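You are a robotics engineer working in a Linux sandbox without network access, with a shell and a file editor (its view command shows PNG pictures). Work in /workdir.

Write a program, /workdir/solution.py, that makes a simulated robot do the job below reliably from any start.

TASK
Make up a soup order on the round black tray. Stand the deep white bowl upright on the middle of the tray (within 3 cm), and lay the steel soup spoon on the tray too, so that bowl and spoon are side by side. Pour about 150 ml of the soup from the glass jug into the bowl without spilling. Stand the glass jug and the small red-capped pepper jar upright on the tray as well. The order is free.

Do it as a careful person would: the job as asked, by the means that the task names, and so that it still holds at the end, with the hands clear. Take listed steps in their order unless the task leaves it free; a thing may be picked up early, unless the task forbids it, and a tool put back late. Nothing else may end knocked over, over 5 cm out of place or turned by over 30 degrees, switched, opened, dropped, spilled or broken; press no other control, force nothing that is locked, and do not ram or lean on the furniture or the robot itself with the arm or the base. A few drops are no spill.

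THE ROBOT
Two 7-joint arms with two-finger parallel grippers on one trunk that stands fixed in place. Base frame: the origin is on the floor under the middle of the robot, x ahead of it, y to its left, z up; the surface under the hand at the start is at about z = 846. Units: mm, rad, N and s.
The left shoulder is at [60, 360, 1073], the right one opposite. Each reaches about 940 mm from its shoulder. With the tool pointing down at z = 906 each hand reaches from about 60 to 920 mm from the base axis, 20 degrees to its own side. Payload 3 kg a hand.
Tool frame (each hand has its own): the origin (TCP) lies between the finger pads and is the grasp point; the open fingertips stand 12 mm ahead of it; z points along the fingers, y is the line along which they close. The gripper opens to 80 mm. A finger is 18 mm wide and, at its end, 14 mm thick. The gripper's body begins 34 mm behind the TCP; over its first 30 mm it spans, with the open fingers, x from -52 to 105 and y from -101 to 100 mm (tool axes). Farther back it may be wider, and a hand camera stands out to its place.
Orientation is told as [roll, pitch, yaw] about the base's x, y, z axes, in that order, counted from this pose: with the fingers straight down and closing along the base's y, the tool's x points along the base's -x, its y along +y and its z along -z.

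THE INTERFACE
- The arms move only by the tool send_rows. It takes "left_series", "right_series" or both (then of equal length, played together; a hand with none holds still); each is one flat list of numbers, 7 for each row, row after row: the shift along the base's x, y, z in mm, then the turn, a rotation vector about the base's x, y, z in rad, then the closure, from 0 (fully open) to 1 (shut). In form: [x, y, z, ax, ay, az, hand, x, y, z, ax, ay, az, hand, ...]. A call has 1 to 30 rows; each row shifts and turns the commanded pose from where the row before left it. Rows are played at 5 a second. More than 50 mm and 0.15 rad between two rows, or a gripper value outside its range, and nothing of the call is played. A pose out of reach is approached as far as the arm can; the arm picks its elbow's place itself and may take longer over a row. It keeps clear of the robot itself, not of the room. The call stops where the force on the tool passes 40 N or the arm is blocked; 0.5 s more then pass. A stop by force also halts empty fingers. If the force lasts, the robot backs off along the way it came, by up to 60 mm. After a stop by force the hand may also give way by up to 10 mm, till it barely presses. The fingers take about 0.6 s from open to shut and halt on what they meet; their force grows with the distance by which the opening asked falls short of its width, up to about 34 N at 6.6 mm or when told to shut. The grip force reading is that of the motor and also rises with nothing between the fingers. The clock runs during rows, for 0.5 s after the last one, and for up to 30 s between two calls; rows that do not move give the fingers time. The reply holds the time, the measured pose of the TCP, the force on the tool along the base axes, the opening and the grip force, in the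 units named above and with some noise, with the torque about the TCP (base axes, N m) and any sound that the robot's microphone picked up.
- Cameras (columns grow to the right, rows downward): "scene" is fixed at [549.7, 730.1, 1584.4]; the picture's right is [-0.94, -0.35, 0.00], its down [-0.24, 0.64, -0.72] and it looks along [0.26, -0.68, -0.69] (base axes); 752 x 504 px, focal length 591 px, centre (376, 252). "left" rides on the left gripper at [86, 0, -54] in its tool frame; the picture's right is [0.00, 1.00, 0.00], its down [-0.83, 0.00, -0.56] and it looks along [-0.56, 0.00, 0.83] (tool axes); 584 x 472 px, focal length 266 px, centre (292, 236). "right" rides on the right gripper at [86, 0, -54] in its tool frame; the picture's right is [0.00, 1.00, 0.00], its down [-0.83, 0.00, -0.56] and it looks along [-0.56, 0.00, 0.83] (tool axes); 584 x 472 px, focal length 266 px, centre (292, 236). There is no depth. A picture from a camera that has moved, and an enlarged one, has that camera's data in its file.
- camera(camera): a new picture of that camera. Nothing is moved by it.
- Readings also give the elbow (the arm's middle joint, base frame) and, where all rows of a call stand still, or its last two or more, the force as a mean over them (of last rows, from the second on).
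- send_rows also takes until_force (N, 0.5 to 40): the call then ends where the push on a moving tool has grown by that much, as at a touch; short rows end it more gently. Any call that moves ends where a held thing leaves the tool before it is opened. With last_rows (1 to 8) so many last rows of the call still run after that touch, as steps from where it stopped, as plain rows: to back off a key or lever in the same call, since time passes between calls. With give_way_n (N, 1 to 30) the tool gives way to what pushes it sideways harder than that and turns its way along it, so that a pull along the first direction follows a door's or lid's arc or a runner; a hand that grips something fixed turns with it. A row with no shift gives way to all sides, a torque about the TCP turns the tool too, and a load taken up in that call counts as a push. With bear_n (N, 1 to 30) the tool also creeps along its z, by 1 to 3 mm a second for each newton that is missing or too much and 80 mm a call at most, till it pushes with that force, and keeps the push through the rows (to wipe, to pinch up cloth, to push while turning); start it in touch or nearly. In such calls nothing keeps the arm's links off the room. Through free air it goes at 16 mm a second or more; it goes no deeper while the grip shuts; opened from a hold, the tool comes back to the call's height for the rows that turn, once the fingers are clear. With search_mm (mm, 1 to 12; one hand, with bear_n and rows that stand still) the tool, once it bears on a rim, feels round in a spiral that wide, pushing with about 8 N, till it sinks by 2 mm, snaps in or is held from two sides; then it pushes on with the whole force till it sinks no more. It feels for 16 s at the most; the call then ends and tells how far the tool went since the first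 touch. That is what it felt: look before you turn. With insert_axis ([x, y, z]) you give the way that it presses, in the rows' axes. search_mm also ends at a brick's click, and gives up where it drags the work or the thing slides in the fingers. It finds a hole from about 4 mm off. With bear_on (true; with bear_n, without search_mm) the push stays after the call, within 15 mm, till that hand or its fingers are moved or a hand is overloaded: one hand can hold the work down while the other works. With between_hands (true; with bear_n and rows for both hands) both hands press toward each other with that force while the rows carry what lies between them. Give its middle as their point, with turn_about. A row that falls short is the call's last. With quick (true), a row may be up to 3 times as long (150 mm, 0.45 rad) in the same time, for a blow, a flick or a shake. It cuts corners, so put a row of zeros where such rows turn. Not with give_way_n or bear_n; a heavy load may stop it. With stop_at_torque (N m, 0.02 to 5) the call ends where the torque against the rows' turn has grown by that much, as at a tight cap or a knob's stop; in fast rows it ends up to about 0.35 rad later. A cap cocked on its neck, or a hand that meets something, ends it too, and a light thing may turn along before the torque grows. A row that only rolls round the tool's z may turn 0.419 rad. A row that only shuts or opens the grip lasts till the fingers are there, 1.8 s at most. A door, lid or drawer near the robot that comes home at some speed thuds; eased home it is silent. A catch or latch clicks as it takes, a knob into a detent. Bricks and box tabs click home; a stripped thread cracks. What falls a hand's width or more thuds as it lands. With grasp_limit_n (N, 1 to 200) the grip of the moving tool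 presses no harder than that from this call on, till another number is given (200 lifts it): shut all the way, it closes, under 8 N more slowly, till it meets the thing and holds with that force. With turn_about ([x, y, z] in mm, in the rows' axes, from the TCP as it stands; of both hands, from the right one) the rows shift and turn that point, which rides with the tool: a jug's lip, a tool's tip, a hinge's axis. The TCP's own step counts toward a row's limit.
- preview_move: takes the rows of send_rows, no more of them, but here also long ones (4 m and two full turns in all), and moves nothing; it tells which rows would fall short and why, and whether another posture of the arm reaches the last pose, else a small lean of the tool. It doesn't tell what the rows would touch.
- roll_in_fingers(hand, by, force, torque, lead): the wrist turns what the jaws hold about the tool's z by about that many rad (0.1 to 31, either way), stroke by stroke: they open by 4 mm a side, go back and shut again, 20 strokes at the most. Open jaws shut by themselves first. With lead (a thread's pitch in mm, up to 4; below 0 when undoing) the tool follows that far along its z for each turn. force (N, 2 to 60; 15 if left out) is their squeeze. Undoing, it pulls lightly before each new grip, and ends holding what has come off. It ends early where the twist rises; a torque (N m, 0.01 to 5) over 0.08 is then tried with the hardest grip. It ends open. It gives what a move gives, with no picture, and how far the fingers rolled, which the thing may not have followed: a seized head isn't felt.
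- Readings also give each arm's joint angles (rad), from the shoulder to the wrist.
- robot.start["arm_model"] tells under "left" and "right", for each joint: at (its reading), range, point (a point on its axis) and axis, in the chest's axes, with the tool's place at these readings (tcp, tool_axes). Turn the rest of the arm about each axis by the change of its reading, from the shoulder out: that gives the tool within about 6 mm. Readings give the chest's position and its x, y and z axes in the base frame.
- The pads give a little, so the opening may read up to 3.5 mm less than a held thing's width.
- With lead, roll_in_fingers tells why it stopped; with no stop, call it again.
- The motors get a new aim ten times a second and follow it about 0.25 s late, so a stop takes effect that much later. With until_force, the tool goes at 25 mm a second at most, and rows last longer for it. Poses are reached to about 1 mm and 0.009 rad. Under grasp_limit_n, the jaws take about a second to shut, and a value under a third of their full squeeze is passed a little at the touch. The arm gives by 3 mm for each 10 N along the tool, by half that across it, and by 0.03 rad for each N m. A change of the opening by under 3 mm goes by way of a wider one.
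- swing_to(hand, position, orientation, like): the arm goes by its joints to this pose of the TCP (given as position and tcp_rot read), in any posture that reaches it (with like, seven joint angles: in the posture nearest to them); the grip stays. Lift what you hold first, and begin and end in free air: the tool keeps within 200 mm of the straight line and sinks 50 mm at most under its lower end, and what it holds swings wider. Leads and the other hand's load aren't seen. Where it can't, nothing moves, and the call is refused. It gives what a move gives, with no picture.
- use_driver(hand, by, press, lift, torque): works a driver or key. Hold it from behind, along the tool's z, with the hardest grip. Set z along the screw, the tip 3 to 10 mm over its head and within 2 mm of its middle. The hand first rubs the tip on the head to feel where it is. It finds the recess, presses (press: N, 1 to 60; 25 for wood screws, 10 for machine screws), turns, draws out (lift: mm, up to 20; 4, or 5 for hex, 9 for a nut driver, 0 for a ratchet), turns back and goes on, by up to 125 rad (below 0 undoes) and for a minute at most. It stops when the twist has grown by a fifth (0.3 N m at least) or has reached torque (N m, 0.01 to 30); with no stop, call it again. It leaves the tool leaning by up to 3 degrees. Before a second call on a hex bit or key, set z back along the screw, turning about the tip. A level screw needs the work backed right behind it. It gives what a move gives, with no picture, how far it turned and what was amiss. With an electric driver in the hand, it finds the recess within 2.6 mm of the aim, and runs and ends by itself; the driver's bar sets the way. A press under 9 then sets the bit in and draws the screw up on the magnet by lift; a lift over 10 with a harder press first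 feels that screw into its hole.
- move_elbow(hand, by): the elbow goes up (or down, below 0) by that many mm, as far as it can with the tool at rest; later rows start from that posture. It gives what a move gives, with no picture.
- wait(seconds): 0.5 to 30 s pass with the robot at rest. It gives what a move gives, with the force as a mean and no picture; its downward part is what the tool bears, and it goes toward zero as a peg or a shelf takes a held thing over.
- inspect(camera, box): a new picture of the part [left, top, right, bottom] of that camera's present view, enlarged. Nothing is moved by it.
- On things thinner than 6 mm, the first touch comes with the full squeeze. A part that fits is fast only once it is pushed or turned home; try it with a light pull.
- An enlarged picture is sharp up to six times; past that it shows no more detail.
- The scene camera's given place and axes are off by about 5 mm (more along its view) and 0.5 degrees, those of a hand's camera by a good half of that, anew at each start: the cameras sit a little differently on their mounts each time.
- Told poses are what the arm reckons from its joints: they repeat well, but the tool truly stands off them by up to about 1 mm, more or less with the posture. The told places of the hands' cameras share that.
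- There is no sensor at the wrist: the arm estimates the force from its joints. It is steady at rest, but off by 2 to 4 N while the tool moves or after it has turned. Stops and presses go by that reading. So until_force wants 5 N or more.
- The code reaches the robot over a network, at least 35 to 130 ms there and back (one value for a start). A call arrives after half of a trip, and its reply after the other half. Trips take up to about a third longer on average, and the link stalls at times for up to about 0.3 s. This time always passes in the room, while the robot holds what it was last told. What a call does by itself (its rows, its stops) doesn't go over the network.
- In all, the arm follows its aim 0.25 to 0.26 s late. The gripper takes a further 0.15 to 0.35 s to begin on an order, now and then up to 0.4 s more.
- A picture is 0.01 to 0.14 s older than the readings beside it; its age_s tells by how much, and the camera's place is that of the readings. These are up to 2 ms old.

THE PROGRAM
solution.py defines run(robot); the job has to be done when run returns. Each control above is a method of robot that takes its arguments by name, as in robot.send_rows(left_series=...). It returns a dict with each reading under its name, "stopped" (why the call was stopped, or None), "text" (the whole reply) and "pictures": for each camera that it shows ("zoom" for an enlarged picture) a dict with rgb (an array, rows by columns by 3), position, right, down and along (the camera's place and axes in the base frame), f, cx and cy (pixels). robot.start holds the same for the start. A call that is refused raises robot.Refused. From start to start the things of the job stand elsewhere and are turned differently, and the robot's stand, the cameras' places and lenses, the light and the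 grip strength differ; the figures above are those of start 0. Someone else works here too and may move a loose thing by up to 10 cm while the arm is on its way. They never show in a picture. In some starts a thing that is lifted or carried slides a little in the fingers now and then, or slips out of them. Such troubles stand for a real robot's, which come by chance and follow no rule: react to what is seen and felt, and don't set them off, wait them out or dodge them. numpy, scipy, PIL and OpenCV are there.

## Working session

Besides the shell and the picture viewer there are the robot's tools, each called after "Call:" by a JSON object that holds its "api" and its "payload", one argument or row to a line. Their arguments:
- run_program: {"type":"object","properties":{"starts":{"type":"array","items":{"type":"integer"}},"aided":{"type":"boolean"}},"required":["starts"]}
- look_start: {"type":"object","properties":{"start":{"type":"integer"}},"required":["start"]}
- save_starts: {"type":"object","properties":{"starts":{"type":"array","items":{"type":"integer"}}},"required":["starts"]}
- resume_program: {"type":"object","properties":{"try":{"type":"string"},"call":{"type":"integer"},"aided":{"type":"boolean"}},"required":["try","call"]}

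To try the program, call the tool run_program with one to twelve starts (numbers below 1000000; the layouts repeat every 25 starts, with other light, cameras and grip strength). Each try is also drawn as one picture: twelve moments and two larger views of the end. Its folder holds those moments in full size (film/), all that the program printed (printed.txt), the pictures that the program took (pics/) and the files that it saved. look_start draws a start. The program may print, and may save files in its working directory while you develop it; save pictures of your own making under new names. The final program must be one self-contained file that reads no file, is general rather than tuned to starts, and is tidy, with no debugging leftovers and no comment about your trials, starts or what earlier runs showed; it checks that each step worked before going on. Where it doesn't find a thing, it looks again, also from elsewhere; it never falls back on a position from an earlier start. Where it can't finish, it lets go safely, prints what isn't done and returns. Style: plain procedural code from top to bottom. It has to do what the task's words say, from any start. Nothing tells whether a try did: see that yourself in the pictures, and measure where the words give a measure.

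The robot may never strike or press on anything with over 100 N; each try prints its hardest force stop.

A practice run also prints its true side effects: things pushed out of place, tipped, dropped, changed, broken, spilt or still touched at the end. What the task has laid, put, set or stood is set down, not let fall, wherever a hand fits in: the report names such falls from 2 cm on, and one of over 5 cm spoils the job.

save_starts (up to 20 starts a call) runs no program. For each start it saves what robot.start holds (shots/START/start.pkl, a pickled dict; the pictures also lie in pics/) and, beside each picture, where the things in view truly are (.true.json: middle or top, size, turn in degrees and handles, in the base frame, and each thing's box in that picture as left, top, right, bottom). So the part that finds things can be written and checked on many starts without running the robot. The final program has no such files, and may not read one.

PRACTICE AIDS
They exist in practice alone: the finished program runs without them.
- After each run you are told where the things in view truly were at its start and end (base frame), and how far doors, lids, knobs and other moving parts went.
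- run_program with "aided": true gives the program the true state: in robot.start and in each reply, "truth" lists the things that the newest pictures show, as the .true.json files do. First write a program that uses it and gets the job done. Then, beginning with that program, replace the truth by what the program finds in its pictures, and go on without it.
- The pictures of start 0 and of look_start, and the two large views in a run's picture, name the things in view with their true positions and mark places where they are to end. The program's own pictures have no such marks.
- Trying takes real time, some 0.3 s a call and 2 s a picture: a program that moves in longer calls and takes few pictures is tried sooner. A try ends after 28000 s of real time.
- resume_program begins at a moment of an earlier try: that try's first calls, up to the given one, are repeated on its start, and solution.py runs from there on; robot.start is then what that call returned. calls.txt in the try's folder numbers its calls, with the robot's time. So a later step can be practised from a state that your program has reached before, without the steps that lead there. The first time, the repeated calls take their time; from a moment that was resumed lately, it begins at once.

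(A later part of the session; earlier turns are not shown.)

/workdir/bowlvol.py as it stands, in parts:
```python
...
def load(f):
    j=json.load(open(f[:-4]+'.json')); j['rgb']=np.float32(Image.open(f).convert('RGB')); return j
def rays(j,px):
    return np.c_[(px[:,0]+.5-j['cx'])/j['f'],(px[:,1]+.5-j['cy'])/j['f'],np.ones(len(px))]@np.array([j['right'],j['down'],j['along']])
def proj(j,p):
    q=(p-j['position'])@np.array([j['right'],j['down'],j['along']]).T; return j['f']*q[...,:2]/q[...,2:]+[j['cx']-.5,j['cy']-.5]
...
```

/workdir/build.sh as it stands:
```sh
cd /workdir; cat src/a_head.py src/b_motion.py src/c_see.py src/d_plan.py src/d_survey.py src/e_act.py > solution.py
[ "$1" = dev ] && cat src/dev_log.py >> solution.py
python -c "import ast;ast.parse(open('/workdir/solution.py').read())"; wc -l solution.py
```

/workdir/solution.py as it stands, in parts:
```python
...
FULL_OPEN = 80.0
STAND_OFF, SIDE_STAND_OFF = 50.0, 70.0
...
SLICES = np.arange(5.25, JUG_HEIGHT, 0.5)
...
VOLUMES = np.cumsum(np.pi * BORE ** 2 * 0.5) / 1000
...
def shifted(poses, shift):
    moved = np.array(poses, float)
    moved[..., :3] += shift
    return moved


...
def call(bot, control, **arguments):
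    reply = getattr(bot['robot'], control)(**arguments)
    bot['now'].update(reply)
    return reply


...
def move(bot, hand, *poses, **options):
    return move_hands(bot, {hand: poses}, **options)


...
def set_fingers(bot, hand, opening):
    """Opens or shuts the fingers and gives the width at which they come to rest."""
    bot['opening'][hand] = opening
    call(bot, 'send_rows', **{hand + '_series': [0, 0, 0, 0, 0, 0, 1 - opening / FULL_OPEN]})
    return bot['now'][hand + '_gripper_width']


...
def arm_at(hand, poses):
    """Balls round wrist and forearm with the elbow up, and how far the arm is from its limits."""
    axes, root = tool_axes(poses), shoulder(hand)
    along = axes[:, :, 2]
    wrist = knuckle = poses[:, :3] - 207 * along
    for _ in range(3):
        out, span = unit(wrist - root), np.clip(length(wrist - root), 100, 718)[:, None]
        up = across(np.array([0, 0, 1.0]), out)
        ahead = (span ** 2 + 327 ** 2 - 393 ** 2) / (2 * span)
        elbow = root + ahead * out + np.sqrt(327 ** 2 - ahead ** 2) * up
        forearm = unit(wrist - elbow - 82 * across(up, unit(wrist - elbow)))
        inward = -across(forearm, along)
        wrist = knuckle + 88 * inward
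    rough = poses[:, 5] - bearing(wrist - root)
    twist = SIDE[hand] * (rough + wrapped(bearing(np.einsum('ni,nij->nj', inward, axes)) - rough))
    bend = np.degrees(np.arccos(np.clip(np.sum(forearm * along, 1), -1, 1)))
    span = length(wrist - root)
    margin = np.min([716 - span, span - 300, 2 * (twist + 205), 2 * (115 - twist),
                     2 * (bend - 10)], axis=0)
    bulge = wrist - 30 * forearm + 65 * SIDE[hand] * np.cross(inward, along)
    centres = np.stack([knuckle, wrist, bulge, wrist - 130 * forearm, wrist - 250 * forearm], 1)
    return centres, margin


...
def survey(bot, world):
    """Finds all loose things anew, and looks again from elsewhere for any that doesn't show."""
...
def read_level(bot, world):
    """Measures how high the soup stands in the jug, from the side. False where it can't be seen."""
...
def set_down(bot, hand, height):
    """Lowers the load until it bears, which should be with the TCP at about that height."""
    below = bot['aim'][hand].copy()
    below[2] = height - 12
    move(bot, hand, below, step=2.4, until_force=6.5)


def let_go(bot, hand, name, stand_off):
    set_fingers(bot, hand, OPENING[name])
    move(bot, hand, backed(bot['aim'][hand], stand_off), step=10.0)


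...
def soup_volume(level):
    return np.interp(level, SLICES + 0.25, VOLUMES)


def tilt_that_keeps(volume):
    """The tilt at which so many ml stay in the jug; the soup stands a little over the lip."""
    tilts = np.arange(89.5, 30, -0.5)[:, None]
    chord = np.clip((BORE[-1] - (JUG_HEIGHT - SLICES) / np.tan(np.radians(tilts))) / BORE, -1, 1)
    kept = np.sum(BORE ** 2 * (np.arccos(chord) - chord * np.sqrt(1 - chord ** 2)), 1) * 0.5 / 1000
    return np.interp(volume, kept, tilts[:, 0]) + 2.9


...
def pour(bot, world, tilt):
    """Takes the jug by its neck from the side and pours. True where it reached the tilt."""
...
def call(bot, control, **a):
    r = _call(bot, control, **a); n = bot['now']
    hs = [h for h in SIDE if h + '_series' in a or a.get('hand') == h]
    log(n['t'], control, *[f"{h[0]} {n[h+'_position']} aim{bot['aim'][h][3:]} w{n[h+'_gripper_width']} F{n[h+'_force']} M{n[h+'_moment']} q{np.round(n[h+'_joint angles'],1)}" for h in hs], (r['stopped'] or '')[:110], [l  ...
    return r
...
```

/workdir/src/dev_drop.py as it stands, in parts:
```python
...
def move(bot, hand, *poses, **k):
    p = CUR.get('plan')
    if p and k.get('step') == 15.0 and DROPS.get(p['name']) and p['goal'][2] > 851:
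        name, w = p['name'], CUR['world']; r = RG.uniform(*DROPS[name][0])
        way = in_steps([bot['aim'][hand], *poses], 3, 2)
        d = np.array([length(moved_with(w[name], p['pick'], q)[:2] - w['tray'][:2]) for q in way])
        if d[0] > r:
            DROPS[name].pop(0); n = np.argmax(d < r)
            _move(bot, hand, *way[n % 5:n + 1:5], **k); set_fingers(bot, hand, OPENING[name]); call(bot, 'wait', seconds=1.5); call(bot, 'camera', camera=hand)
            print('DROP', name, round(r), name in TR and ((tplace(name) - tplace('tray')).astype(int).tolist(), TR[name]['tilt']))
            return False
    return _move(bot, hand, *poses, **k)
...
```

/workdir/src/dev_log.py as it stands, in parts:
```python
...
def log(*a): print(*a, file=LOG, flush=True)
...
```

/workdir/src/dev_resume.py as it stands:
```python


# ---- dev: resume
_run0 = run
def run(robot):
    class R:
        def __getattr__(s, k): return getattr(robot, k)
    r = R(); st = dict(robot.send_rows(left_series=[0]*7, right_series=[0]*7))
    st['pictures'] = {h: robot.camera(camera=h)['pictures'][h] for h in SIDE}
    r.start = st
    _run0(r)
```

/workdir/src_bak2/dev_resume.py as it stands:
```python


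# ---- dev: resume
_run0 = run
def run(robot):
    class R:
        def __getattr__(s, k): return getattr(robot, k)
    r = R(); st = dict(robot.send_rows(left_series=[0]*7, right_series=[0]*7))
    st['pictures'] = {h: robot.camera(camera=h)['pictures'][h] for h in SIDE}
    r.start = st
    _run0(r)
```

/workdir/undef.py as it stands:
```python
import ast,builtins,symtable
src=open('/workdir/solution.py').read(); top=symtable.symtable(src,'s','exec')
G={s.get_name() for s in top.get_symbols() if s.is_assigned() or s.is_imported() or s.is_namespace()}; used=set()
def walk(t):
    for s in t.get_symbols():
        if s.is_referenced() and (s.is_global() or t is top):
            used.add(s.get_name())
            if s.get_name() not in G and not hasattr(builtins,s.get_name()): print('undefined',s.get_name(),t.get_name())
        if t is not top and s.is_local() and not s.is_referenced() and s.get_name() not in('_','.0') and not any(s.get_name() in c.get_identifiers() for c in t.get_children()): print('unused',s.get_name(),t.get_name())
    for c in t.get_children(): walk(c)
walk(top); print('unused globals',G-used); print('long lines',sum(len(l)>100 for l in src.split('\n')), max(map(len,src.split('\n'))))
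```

Call:
{"api": "resume_program", "payload": {
  "try": "024_start112",
  "call": 117
}}

```text
start 112: the program ran to its end; ended at 669 s after 206 calls; force stops 0; side effects: none; picture: runs/025_start112/film.png
truly, at the start (base frame, mm): deep bowl middle [855.0, 4.0, 883.0], turned -90.0 degrees; round serving tray middle [670.0, -255.0, 859.0], turned -90.0 degrees; soup spoon middle [665.0, 60.0, 858.0], turned 36.0 degrees; small glass jug middle [601.0, 334.0, 924.0], turned -90.0 degrees; spice jar middle [573.0, 220.0, 917.0], turned -171.0 degrees; sandwich press switch middle [699.0, 290.0, 878.0], turned to -7.0 degrees (shut -7.0, open 7.0); oblong plate middle [972.0, -249.0, 1053.0], turned -89.0 degrees; oblong plate middle [973.0, -247.0, 1042.0], turned -89.0 degrees; oblong plate middle [973.0, -250.0, 1032.0], turned -89.0 degrees; sandwich press plate middle [813.0, 400.0, 943.0], turned to -0.0 degrees (shut 0.0, open 100.0); oblong plate middle [973.0, -247.0, 1021.0], turned -91.0 degrees; oblong plate middle [970.0, -248.0, 1010.0], turned -91.0 degrees; oblong plate middle [974.0, -247.0, 1000.0], turned -91.0 degrees; oblong plate middle [973.0, -248.0, 989.0], turned -91.0 degrees; oblong plate middle [973.0, -248.0, 979.0], turned -91.0 degrees; side plate middle [971.0, 301.0, 1388.0], turned -90.0 degrees
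truly, at the end (base frame, mm): deep bowl middle [676.0, -260.0, 891.0], turned -83.0 degrees; round serving tray middle [670.0, -255.0, 859.0], turned -90.0 degrees; soup spoon middle [671.0, -377.0, 866.0], turned 0.0 degrees; small glass jug middle [566.0, -179.0, 932.0], turned 49.0 degrees; spice jar middle [698.0, -129.0, 925.0], turned -172.0 degrees
truly, parts that move: sandwich press switch turns from -7 (shut) to 7 (open) degrees: -7 at the start, -7 to -7 on the way, -7 at the end; sandwich press plate turns from 0 (shut) to 100 (open) degrees: -0 at the start, -0 to -0 on the way, -0 at the end; fridge counter cutlery drawer slides from 0 (shut) to 344 (open) mm: 0 at the start, 0 to 0 on the way, 0 at the end; fridge counter defrost button slides from 0 (shut) to 4 (open) mm: -0 at the start, -0 to -0 on the way, -0 at the end; fridge counter power button slides from 0 (shut) to 4 (open) mm: -0 at the start, -0 to -0 on the way, -0 at the end; toaster browning dial turns from 0 (shut) to 250 (open) degrees: 100 at the start, 100 to 100 on the way, 100 at the end
full 256.23010293528455 64.75
asked 12 poured 28.38767441024271 58.0
asked 35 poured 56.52754219844826 51.75
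asked 75 poured 87.28888495824478 45.25
asked 150 poured 159.5523088297487 29.5
asked 225 poured 214.07374691733767 17.0
Poured: 0 ml.
Not done: the portion is not right.
```

```bash
cd /workdir && python - <<'EOF'
from PIL import Image
d='runs/025_start112/'
S=Image.new('RGB',(330*5,330*2))
for n in range(5):
  for k in range(2):
    im=Image.open(d+f'vol_{n}_{k}.png').convert('RGB'); im.thumbnail((330,330)); S.paste(im,(330*n,330*k))
S.save('v/vol.png')
EOF
cat > bv2.py <<'EOF'
exec(open('bowlvol.py').read().split('for d in')[0])
out=[]
for n,ml in enumerate((28.4,56.5,87.3,159.6,214.1)):
    V=[load(f'runs/025_start112/vol_{n}_{k}.png') for k in range(3)]
    c0=np.array([676,-260,885.]); S=[]
    for j in V:
        L=np.log(j['rgb']+10); red=cv2.GaussianBlur(L[...,0]-L[...,2],(0,0),1); c=proj(j,c0).astype(int)
        m=np.uint8(red>0.55*red[c[1],c[0]]); _,lab=cv2.connectedComponents(m)
        cs,_=cv2.findContours(np.uint8(lab==lab[c[1],c[0]]),cv2.RETR_EXTERNAL,cv2.CHAIN_APPROX_NONE)
        S.append(rays(j,cs[0][:,0].astype(float)))
    def res(p,Q):
        o=[]
        for j,r in zip(V,Q):
            e=np.array(j['position']); q=e+r*((p[2]-e[2])/r[:,2:]); o.append(np.hypot(*(q[:,:2]-p[:2]).T)-p[3])
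        return np.concatenate(o)
    s=least_squares(res,[*c0,60],args=(S,),loss='cauchy',f_scale=1).x
    out.append((ml,s[2]-858,s[3])); print(ml,s.round(1))
for a,b in zip(out,out[1:]): print('jug %.0f  bowl %.0f'%(b[0]-a[0],np.pi/3*(b[1]-a[1])*(a[2]**2+a[2]*b[2]+b[2]**2)/1000))
EOF
python bv2.py
```

```text
28.4 [ 672.4 -258.2  885.6   65.2]
56.5 [ 672.1 -258.3  889.7   67.1]
87.3 [ 672.  -258.3  892.3   67.6]
159.6 [ 672.1 -258.2  895.9   69.3]
214.1 [ 671.8 -258.   900.8   70. ]
jug 28  bowl 55
jug 31  bowl 38
jug 72  bowl 53
jug 54  bowl 75
```

View /workdir/v/vol.png

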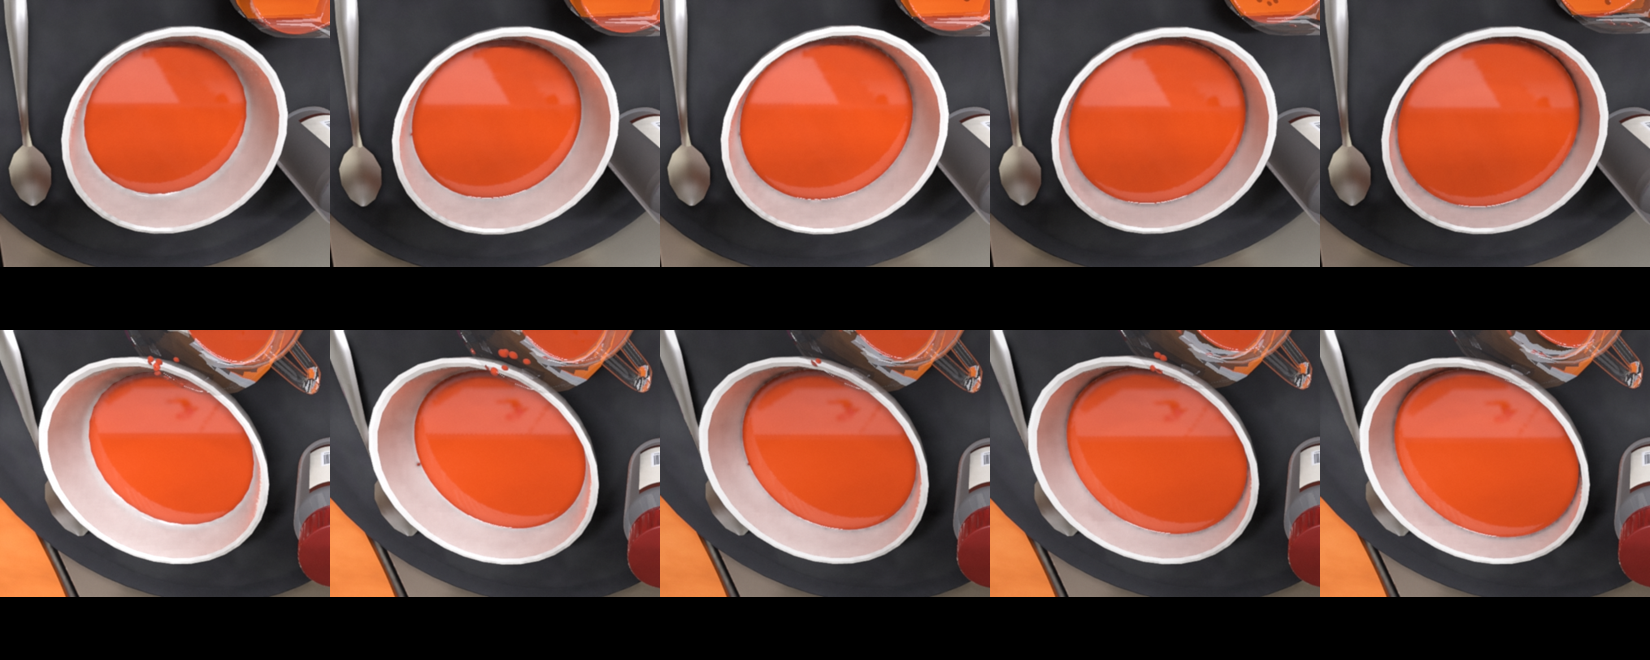

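```bash
cd /workdir && cat > bv3.py <<'EOF'
exec(open('bowlvol.py').read().split('for d in')[0])
out=[]
for n,ml in enumerate((28.4,56.5,87.3,159.6,214.1)):
    V=[load(f'runs/025_start112/vol_{n}_{k}.png') for k in range(3)]
    c0=np.array([672,-258.2,884+ml/14]); S=[]
    for j in V:
        a=np.radians(np.arange(0,360,2.)); u=np.stack([np.cos(a),np.sin(a),0*a],-1); t=np.arange(55,76,.05)
        e=np.array(j['position']); edge=c0+70*u; q=edge+(e-edge)*((924-edge[:,2:])/(e[2]-edge[:,2:]))
        ok=np.hypot(*(q[:,:2]-c0[:2]).T)<72.5
        P=np.float32(proj(j,c0+t[None,:,None]*u[ok][:,None]))
        im=cv2.GaussianBlur(j['rgb'],(0,0),1); sat=(im[...,0]-im[...,2])/(im[...,0]+im[...,2]+10)
        s=cv2.remap(sat,P[...,0],P[...,1],cv2.INTER_LINEAR)
        i=np.argmax(s<0.3,1); k=np.where(i>0)[0]
        S.append(rays(j,P[k,i[k]]))
    def res(p,Q):
        o=[]
        for j,r in zip(V,Q):
            e=np.array(j['position']); q=e+r*((p[2]-e[2])/r[:,2:]); o.append(np.hypot(*(q[:,:2]-p[:2]).T)-p[3])
        return np.concatenate(o)
    f=least_squares(res,[*c0,60],args=(S,),loss='soft_l1',f_scale=.5); s=f.x
    out.append((ml,s[2]-858,s[3])); print(ml,s.round(2),[len(x) for x in S],f.fun.std().round(2))
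T=0
for a,b in zip(out,out[1:]):
    v=np.pi/3*(b[1]-a[1])*(a[2]**2+a[2]*b[2]+b[2]**2)/1000; T+=v; print('jug %.0f  bowl %.0f'%(b[0]-a[0],v))
print(T,out[-1][0]-out[0][0])
EOF
python bv3.py
```

```text
28.4 [ 672.37 -258.2   885.69   66.02] [124, 114, 120] 0.28
56.5 [ 672.07 -258.31  889.18   68.1 ] [124, 114, 121] 0.35
87.3 [ 671.89 -258.28  891.61   68.81] [126, 115, 121] 0.36
159.6 [ 671.89 -258.04  894.91   70.73] [120, 118, 124] 0.66
214.1 [ 671.55 -257.95  899.54   71.64] [117, 120, 127] 0.54
jug 28  bowl 49
jug 31  bowl 36
jug 72  bowl 51
jug 54  bowl 74
209.25700286429966 185.7
```

```bash
cd /workdir && cat > src/dev_vol3.py <<'EOF'


# ---- dev: weigh
_tip = tip_and_return
def weigh(bot, world, grasp, tilt):
    out = []
    def readings():
        r = []
        for z in (25, 12, 25, 12):
            move(bot, 'right', shifted(grasp, [0, 0, z]), step=5.0)
            call(bot, 'wait', seconds=2)
            r.append(call(bot, 'wait', seconds=8)['right_force'][2])
        return np.array(r)
    a = readings()
    set_down(bot, 'right', grasp[2]); set_fingers(bot, 'right', FULL_OPEN)
    b = readings()
    print('held', a.tolist(), 'empty', b.tolist(), 'weight %.2f' % (b - a).mean())
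    move(bot, 'right', grasp, step=5.0)
    let_go(bot, 'right', 'jug', SIDE_STAND_OFF)
    return True
def make_up_order(bot, world):
    global tip_and_return
    survey(bot, world)
    read_level(bot, world); full = soup_volume(world['level']); print('full', full, world['level'])
    tip_and_return = weigh; pour(bot, world, 80)
    for ml in (150, 225):
        tip_and_return = _tip; pour(bot, world, tilt_that_keeps(full - ml))
        world['level'] = np.interp(full - ml, VOLUMES, SLICES)
        read_level(bot, world); print('asked', ml, 'poured', full - soup_volume(world['level']), world['level'])
        tip_and_return = weigh; pour(bot, world, 80)
EOF
sh build.sh dev; cat src/dev_resume.py src/dev_vol3.py >> solution.py
```

```text
1252 solution.py
```

Call:
{"api": "resume_program", "payload": {
  "try": "024_start112",
  "call": 117
}}

```text
start 112: the program ran to its end; ended at 800 s after 195 calls; force stops 0; side effects: none; picture: runs/026_start112/film.png
truly, at the start (base frame, mm): deep bowl middle [855.0, 4.0, 883.0], turned -90.0 degrees; round serving tray middle [670.0, -255.0, 859.0], turned -90.0 degrees; soup spoon middle [665.0, 60.0, 858.0], turned 36.0 degrees; small glass jug middle [601.0, 334.0, 924.0], turned -90.0 degrees; spice jar middle [573.0, 220.0, 917.0], turned -171.0 degrees; sandwich press switch middle [699.0, 290.0, 878.0], turned to -7.0 degrees (shut -7.0, open 7.0); oblong plate middle [972.0, -249.0, 1053.0], turned -89.0 degrees; oblong plate middle [973.0, -247.0, 1042.0], turned -89.0 degrees; oblong plate middle [973.0, -250.0, 1032.0], turned -89.0 degrees; sandwich press plate middle [813.0, 400.0, 943.0], turned to -0.0 degrees (shut 0.0, open 100.0); oblong plate middle [973.0, -247.0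, 1021.0], turned -91.0 degrees; oblong plate middle [970.0, -248.0, 1010.0], turned -91.0 degrees; oblong plate middle [974.0, -247.0, 1000.0], turned -91.0 degrees; oblong plate middle [973.0, -248.0, 989.0], turned -91.0 degrees; oblong plate middle [973.0, -248.0, 979.0], turned -91.0 degrees; side plate middle [971.0, 301.0, 1388.0], turned -90.0 degrees
truly, at the end (base frame, mm): deep bowl middle [676.0, -260.0, 891.0], turned -83.0 degrees; round serving tray middle [670.0, -255.0, 859.0], turned -90.0 degrees; soup spoon middle [671.0, -377.0, 866.0], turned 0.0 degrees; small glass jug middle [569.0, -180.0, 932.0], turned 51.0 degrees; spice jar middle [698.0, -129.0, 925.0], turned -172.0 degrees
truly, parts that move: sandwich press switch turns from -7 (shut) to 7 (open) degrees: -7 at the start, -7 to -7 on the way, -7 at the end; sandwich press plate turns from 0 (shut) to 100 (open) degrees: -0 at the start, -0 to -0 on the way, -0 at the end; toaster browning dial turns from 0 (shut) to 250 (open) degrees: 100 at the start, 100 to 100 on the way, 100 at the end; fridge counter cutlery drawer slides from 0 (shut) to 344 (open) mm: 0 at the start, 0 to 0 on the way, 0 at the end; fridge counter power button slides from 0 (shut) to 4 (open) mm: -0 at the start, -0 to -0 on the way, -0 at the end
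full 254.1968910574965 64.25
held [-7.3, -6.9, -8.5, -6.0] empty [-2.0, 0.8, -1.9, -0.5] weight 6.28
asked 150 poured 158.63333578476897 29.25
held [-4.6, -0.7, -2.4, -1.7] empty [-0.3, 0.3, -0.8, -0.1] weight 2.12
asked 225 poured 216.29594380611127 16.0
held [-2.0, 0.4, -0.5, -2.2] empty [1.0, 1.2, -0.5, 1.7] weight 1.93
Poured: 0 ml.
Not done: the portion is not right.
```

```bash
cd /workdir && python - <<'EOF'
s=open('src/dev_vol3.py').read()
s=s.replace("for z in (25, 12, 25, 12):","for z in (19, 8) * 12:").replace("            call(bot, 'wait', seconds=2)\n","").replace("seconds=8","seconds=1.5")
s=s.replace("""    a = readings()
    set_down(bot, 'right', grasp[2]); set_fingers(bot, 'right', FULL_OPEN)
    b = readings()
    print('held', a.tolist(), 'empty', b.tolist(), 'weight %.2f' % (b - a).mean())
    move(bot, 'right', grasp, step=5.0)
""","""    for _ in range(3):
        set_fingers(bot, 'right', 0.0)
        a = readings(); w = bot['now']['right_gripper_width']
        set_down(bot, 'right', grasp[2]); set_fingers(bot, 'right', FULL_OPEN)
        b = readings()
        print('held %.2f sd %.2f empty %.2f sd %.2f weight %.2f w %.1f' % (a.mean(), a.std(), b.mean(), b.std(), (b - a).mean(), w))
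        move(bot, 'right', grasp, step=5.0)
""").replace("(150, 225)","(150,)")
open('src/dev_vol3.py','w').write(s)
EOF
sh build.sh dev; cat src/dev_resume.py src/dev_vol3.py >> solution.py
```

```text
1252 solution.py
```

Call:
{"api": "resume_program", "payload": {
  "try": "024_start112",
  "call": 117
}}

```text
start 112: the program ran to its end; ended at 1410 s after 675 calls; force stops 0; side effects: none; picture: runs/027_start112/film.png
truly, at the start (base frame, mm): deep bowl middle [855.0, 4.0, 883.0], turned -90.0 degrees; round serving tray middle [670.0, -255.0, 859.0], turned -90.0 degrees; soup spoon middle [665.0, 60.0, 858.0], turned 36.0 degrees; small glass jug middle [601.0, 334.0, 924.0], turned -90.0 degrees; spice jar middle [573.0, 220.0, 917.0], turned -171.0 degrees; sandwich press switch middle [699.0, 290.0, 878.0], turned to -7.0 degrees (shut -7.0, open 7.0); oblong plate middle [972.0, -249.0, 1053.0], turned -89.0 degrees; oblong plate middle [973.0, -247.0, 1042.0], turned -89.0 degrees; oblong plate middle [973.0, -250.0, 1032.0], turned -89.0 degrees; sandwich press plate middle [813.0, 400.0, 943.0], turned to -0.0 degrees (shut 0.0, open 100.0); oblong plate middle [973.0, -247.0, 1021.0], turned -91.0 degrees; oblong plate middle [970.0, -248.0, 1010.0], turned -91.0 degrees; oblong plate middle [974.0, -247.0, 1000.0], turned -91.0 degrees; oblong plate middle [973.0, -248.0, 989.0], turned -91.0 degrees; oblong plate middle [973.0, -248.0, 979.0], turned -91.0 degrees; side plate middle [971.0, 301.0, 1388.0], turned -90.0 degrees
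truly, at the end (base frame, mm): deep bowl middle [676.0, -260.0, 891.0], turned -83.0 degrees; round serving tray middle [670.0, -255.0, 859.0], turned -90.0 degrees; soup spoon middle [671.0, -377.0, 866.0], turned 0.0 degrees; small glass jug middle [562.0, -181.0, 932.0], turned 68.0 degrees; spice jar middle [698.0, -129.0, 925.0], turned -172.0 degrees
truly, parts that move: sandwich press switch turns from -7 (shut) to 7 (open) degrees: -7 at the start, -7 to -7 on the way, -7 at the end; sandwich press plate turns from 0 (shut) to 100 (open) degrees: -0 at the start, -0 to -0 on the way, -0 at the end; toaster browning dial turns from 0 (shut) to 250 (open) degrees: 100 at the start, 100 to 100 on the way, 100 at the end; fridge counter cutlery drawer slides from 0 (shut) to 344 (open) mm: 0 at the start, 0 to 0 on the way, 0 at the end; fridge counter power button slides from 0 (shut) to 4 (open) mm: -0 at the start, -0 to -0 on the way, -0 at the end
full 254.1968910574965 64.25
held -4.21 sd 1.47 empty 0.08 sd 1.30 weight 4.28 w 62.8
held -5.25 sd 1.11 empty -2.32 sd 1.38 weight 2.93 w 63.2
held -7.27 sd 1.63 empty -1.09 sd 1.13 weight 6.18 w 62.8
asked 150 poured 156.40285840879932 29.75
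held -3.58 sd 0.98 empty -1.09 sd 1.45 weight 2.49 w 62.8
held -4.88 sd 1.39 empty 0.25 sd 1.10 weight 5.12 w 62.4
held -3.27 sd 1.08 empty 0.13 sd 1.50 weight 3.39 w 59.2
Poured: 0 ml.
Not done: the portion is not right.
```

```bash
cd /workdir && python - <<'EOF'
s=open('src/dev_vol3.py').read()
i=s.index("    out = []"); j=s.index("    let_go(")
s=s[:i]+"""    for z in (3.5, 5):
        set_fingers(bot, 'right', 0.0)
        move(bot, 'right', shifted(grasp, [0, 0, z]), step=2.0)
        call(bot, 'wait', seconds=2); a = call(bot, 'wait', seconds=4)['right_force'][2]
        set_fingers(bot, 'right', FULL_OPEN)
        call(bot, 'wait', seconds=2); b = call(bot, 'wait', seconds=4)['right_force'][2]
        print('held', a, 'empty', b, 'weight %.2f' % (b - a))
        move(bot, 'right', grasp, step=5.0)
"""+s[j:]
open('src/dev_vol3.py','w').write(s)
EOF
sh build.sh dev; cat src/dev_resume.py src/dev_vol3.py >> solution.py
```

```text
1252 solution.py
```

Call:
{"api": "resume_program", "payload": {
  "try": "024_start112",
  "call": 117
}}

```text
start 112: the program ran to its end; ended at 473 s after 107 calls; force stops 0; side effects: none; picture: runs/028_start112/film.png
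truly, at the start (base frame, mm): deep bowl middle [855.0, 4.0, 883.0], turned -90.0 degrees; round serving tray middle [670.0, -255.0, 859.0], turned -90.0 degrees; soup spoon middle [665.0, 60.0, 858.0], turned 36.0 degrees; small glass jug middle [601.0, 334.0, 924.0], turned -90.0 degrees; spice jar middle [573.0, 220.0, 917.0], turned -171.0 degrees; sandwich press switch middle [699.0, 290.0, 878.0], turned to -7.0 degrees (shut -7.0, open 7.0); oblong plate middle [972.0, -249.0, 1053.0], turned -89.0 degrees; oblong plate middle [973.0, -247.0, 1042.0], turned -89.0 degrees; oblong plate middle [973.0, -250.0, 1032.0], turned -89.0 degrees; sandwich press plate middle [813.0, 400.0, 943.0], turned to -0.0 degrees (shut 0.0, open 100.0); oblong plate middle [973.0, -247.0, 1021.0], turned -91.0 degrees; oblong plate middle [970.0, -248.0, 1010.0], turned -91.0 degrees; oblong plate middle [974.0, -247.0, 1000.0], turned -91.0 degrees; oblong plate middle [973.0, -248.0, 989.0], turned -91.0 degrees; oblong plate middle [973.0, -248.0, 979.0], turned -91.0 degrees; side plate middle [971.0, 301.0, 1388.0], turned -90.0 degrees
truly, at the end (base frame, mm): deep bowl middle [676.0, -260.0, 891.0], turned -83.0 degrees; round serving tray middle [670.0, -255.0, 859.0], turned -90.0 degrees; soup spoon middle [671.0, -377.0, 866.0], turned 0.0 degrees; small glass jug middle [567.0, -179.0, 932.0], turned 49.0 degrees; spice jar middle [698.0, -129.0, 925.0], turned -172.0 degrees
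truly, parts that move: sandwich press switch turns from -7 (shut) to 7 (open) degrees: -7 at the start, -7 to -7 on the way, -7 at the end; sandwich press plate turns from 0 (shut) to 100 (open) degrees: -0 at the start, -0 to -0 on the way, -0 at the end; toaster browning dial turns from 0 (shut) to 250 (open) degrees: 100 at the start, 100 to 100 on the way, 100 at the end; fridge counter cutlery drawer slides from 0 (shut) to 344 (open) mm: 0 at the start, 0 to 0 on the way, 0 at the end; fridge counter power button slides from 0 (shut) to 4 (open) mm: -0 at the start, -0 to -0 on the way, -0 at the end
full 253.17753009401616 64.0
held -7.8 empty -2.4 weight 5.40
held -7.3 empty -2.6 weight 4.70
asked 150 poured 159.8404545693713 28.75
held -3.5 empty 0.4 weight 3.90
held -3.9 empty -0.3 weight 3.60
Poured: 0 ml.
Not done: the portion is not right.
```

```bash
cd /workdir && sh build.sh && python undef.py | grep -v '^unused [a-z_]* [a-z_]*$'; grep -n -i -E 'open\(|pickle|truth|dev|debug|log\(\*|trial' solution.py; md5sum solution.py; tail -25 solution.py
```

```text
1205 solution.py
unused globals {'run'}
long lines 0 100
1ba8efde8f35aa0f664bbadd4b2d0779  solution.py
def run(robot):
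    start = robot.start
    bot = {'robot': robot, 'now': dict(start), 'failed_grips': [], 'clearing_for': None,
           'spoon_on_edge': False, 'opening': dict.fromkeys(SIDE, FULL_OPEN),
           'camera_error': dict.fromkeys(SIDE, np.zeros(3)),
           'aim': {hand: np.r_[start[hand + '_position'], np.degrees(start[hand + '_tcp_rot'])]
                   for hand in SIDE}}
    for hand in SIDE:
        bot['camera_error'][hand] = camera_error(make_view(bot, hand, start['pictures'][hand]))
    world = {'level': 0.44 * JUG_HEIGHT, 'lean': np.zeros(3), 'poured': 0.0}
    find_things(world, [make_view(bot, hand, start['pictures'][hand]) for hand in SIDE], ['tray'])
    try:
        make_up_order(bot, world)
    except robot.Refused as refusal:
        print('The robot refused a move:', refusal)
        for hand in [hand for hand in SIDE if bot['opening'][hand] == 0]:
            set_down(bot, hand, COUNTER_Z + 20)
            let_go(bot, hand, 'jug', STAND_OFF)

    undone = [f'the {name} was not found' for name in SURE if name not in world]
    undone += [f'the {name} is not in its place on the tray' for name in misplaced(world)]
    if abs(world['poured'] - PORTION_ML) > 25:
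        undone.append('the portion is not right')
    print(f"Poured: {world['poured']:.0f} ml.")
    print('Not done: ' + '; '.join(undone) + '.' if undone else 'The order is made up.')
```

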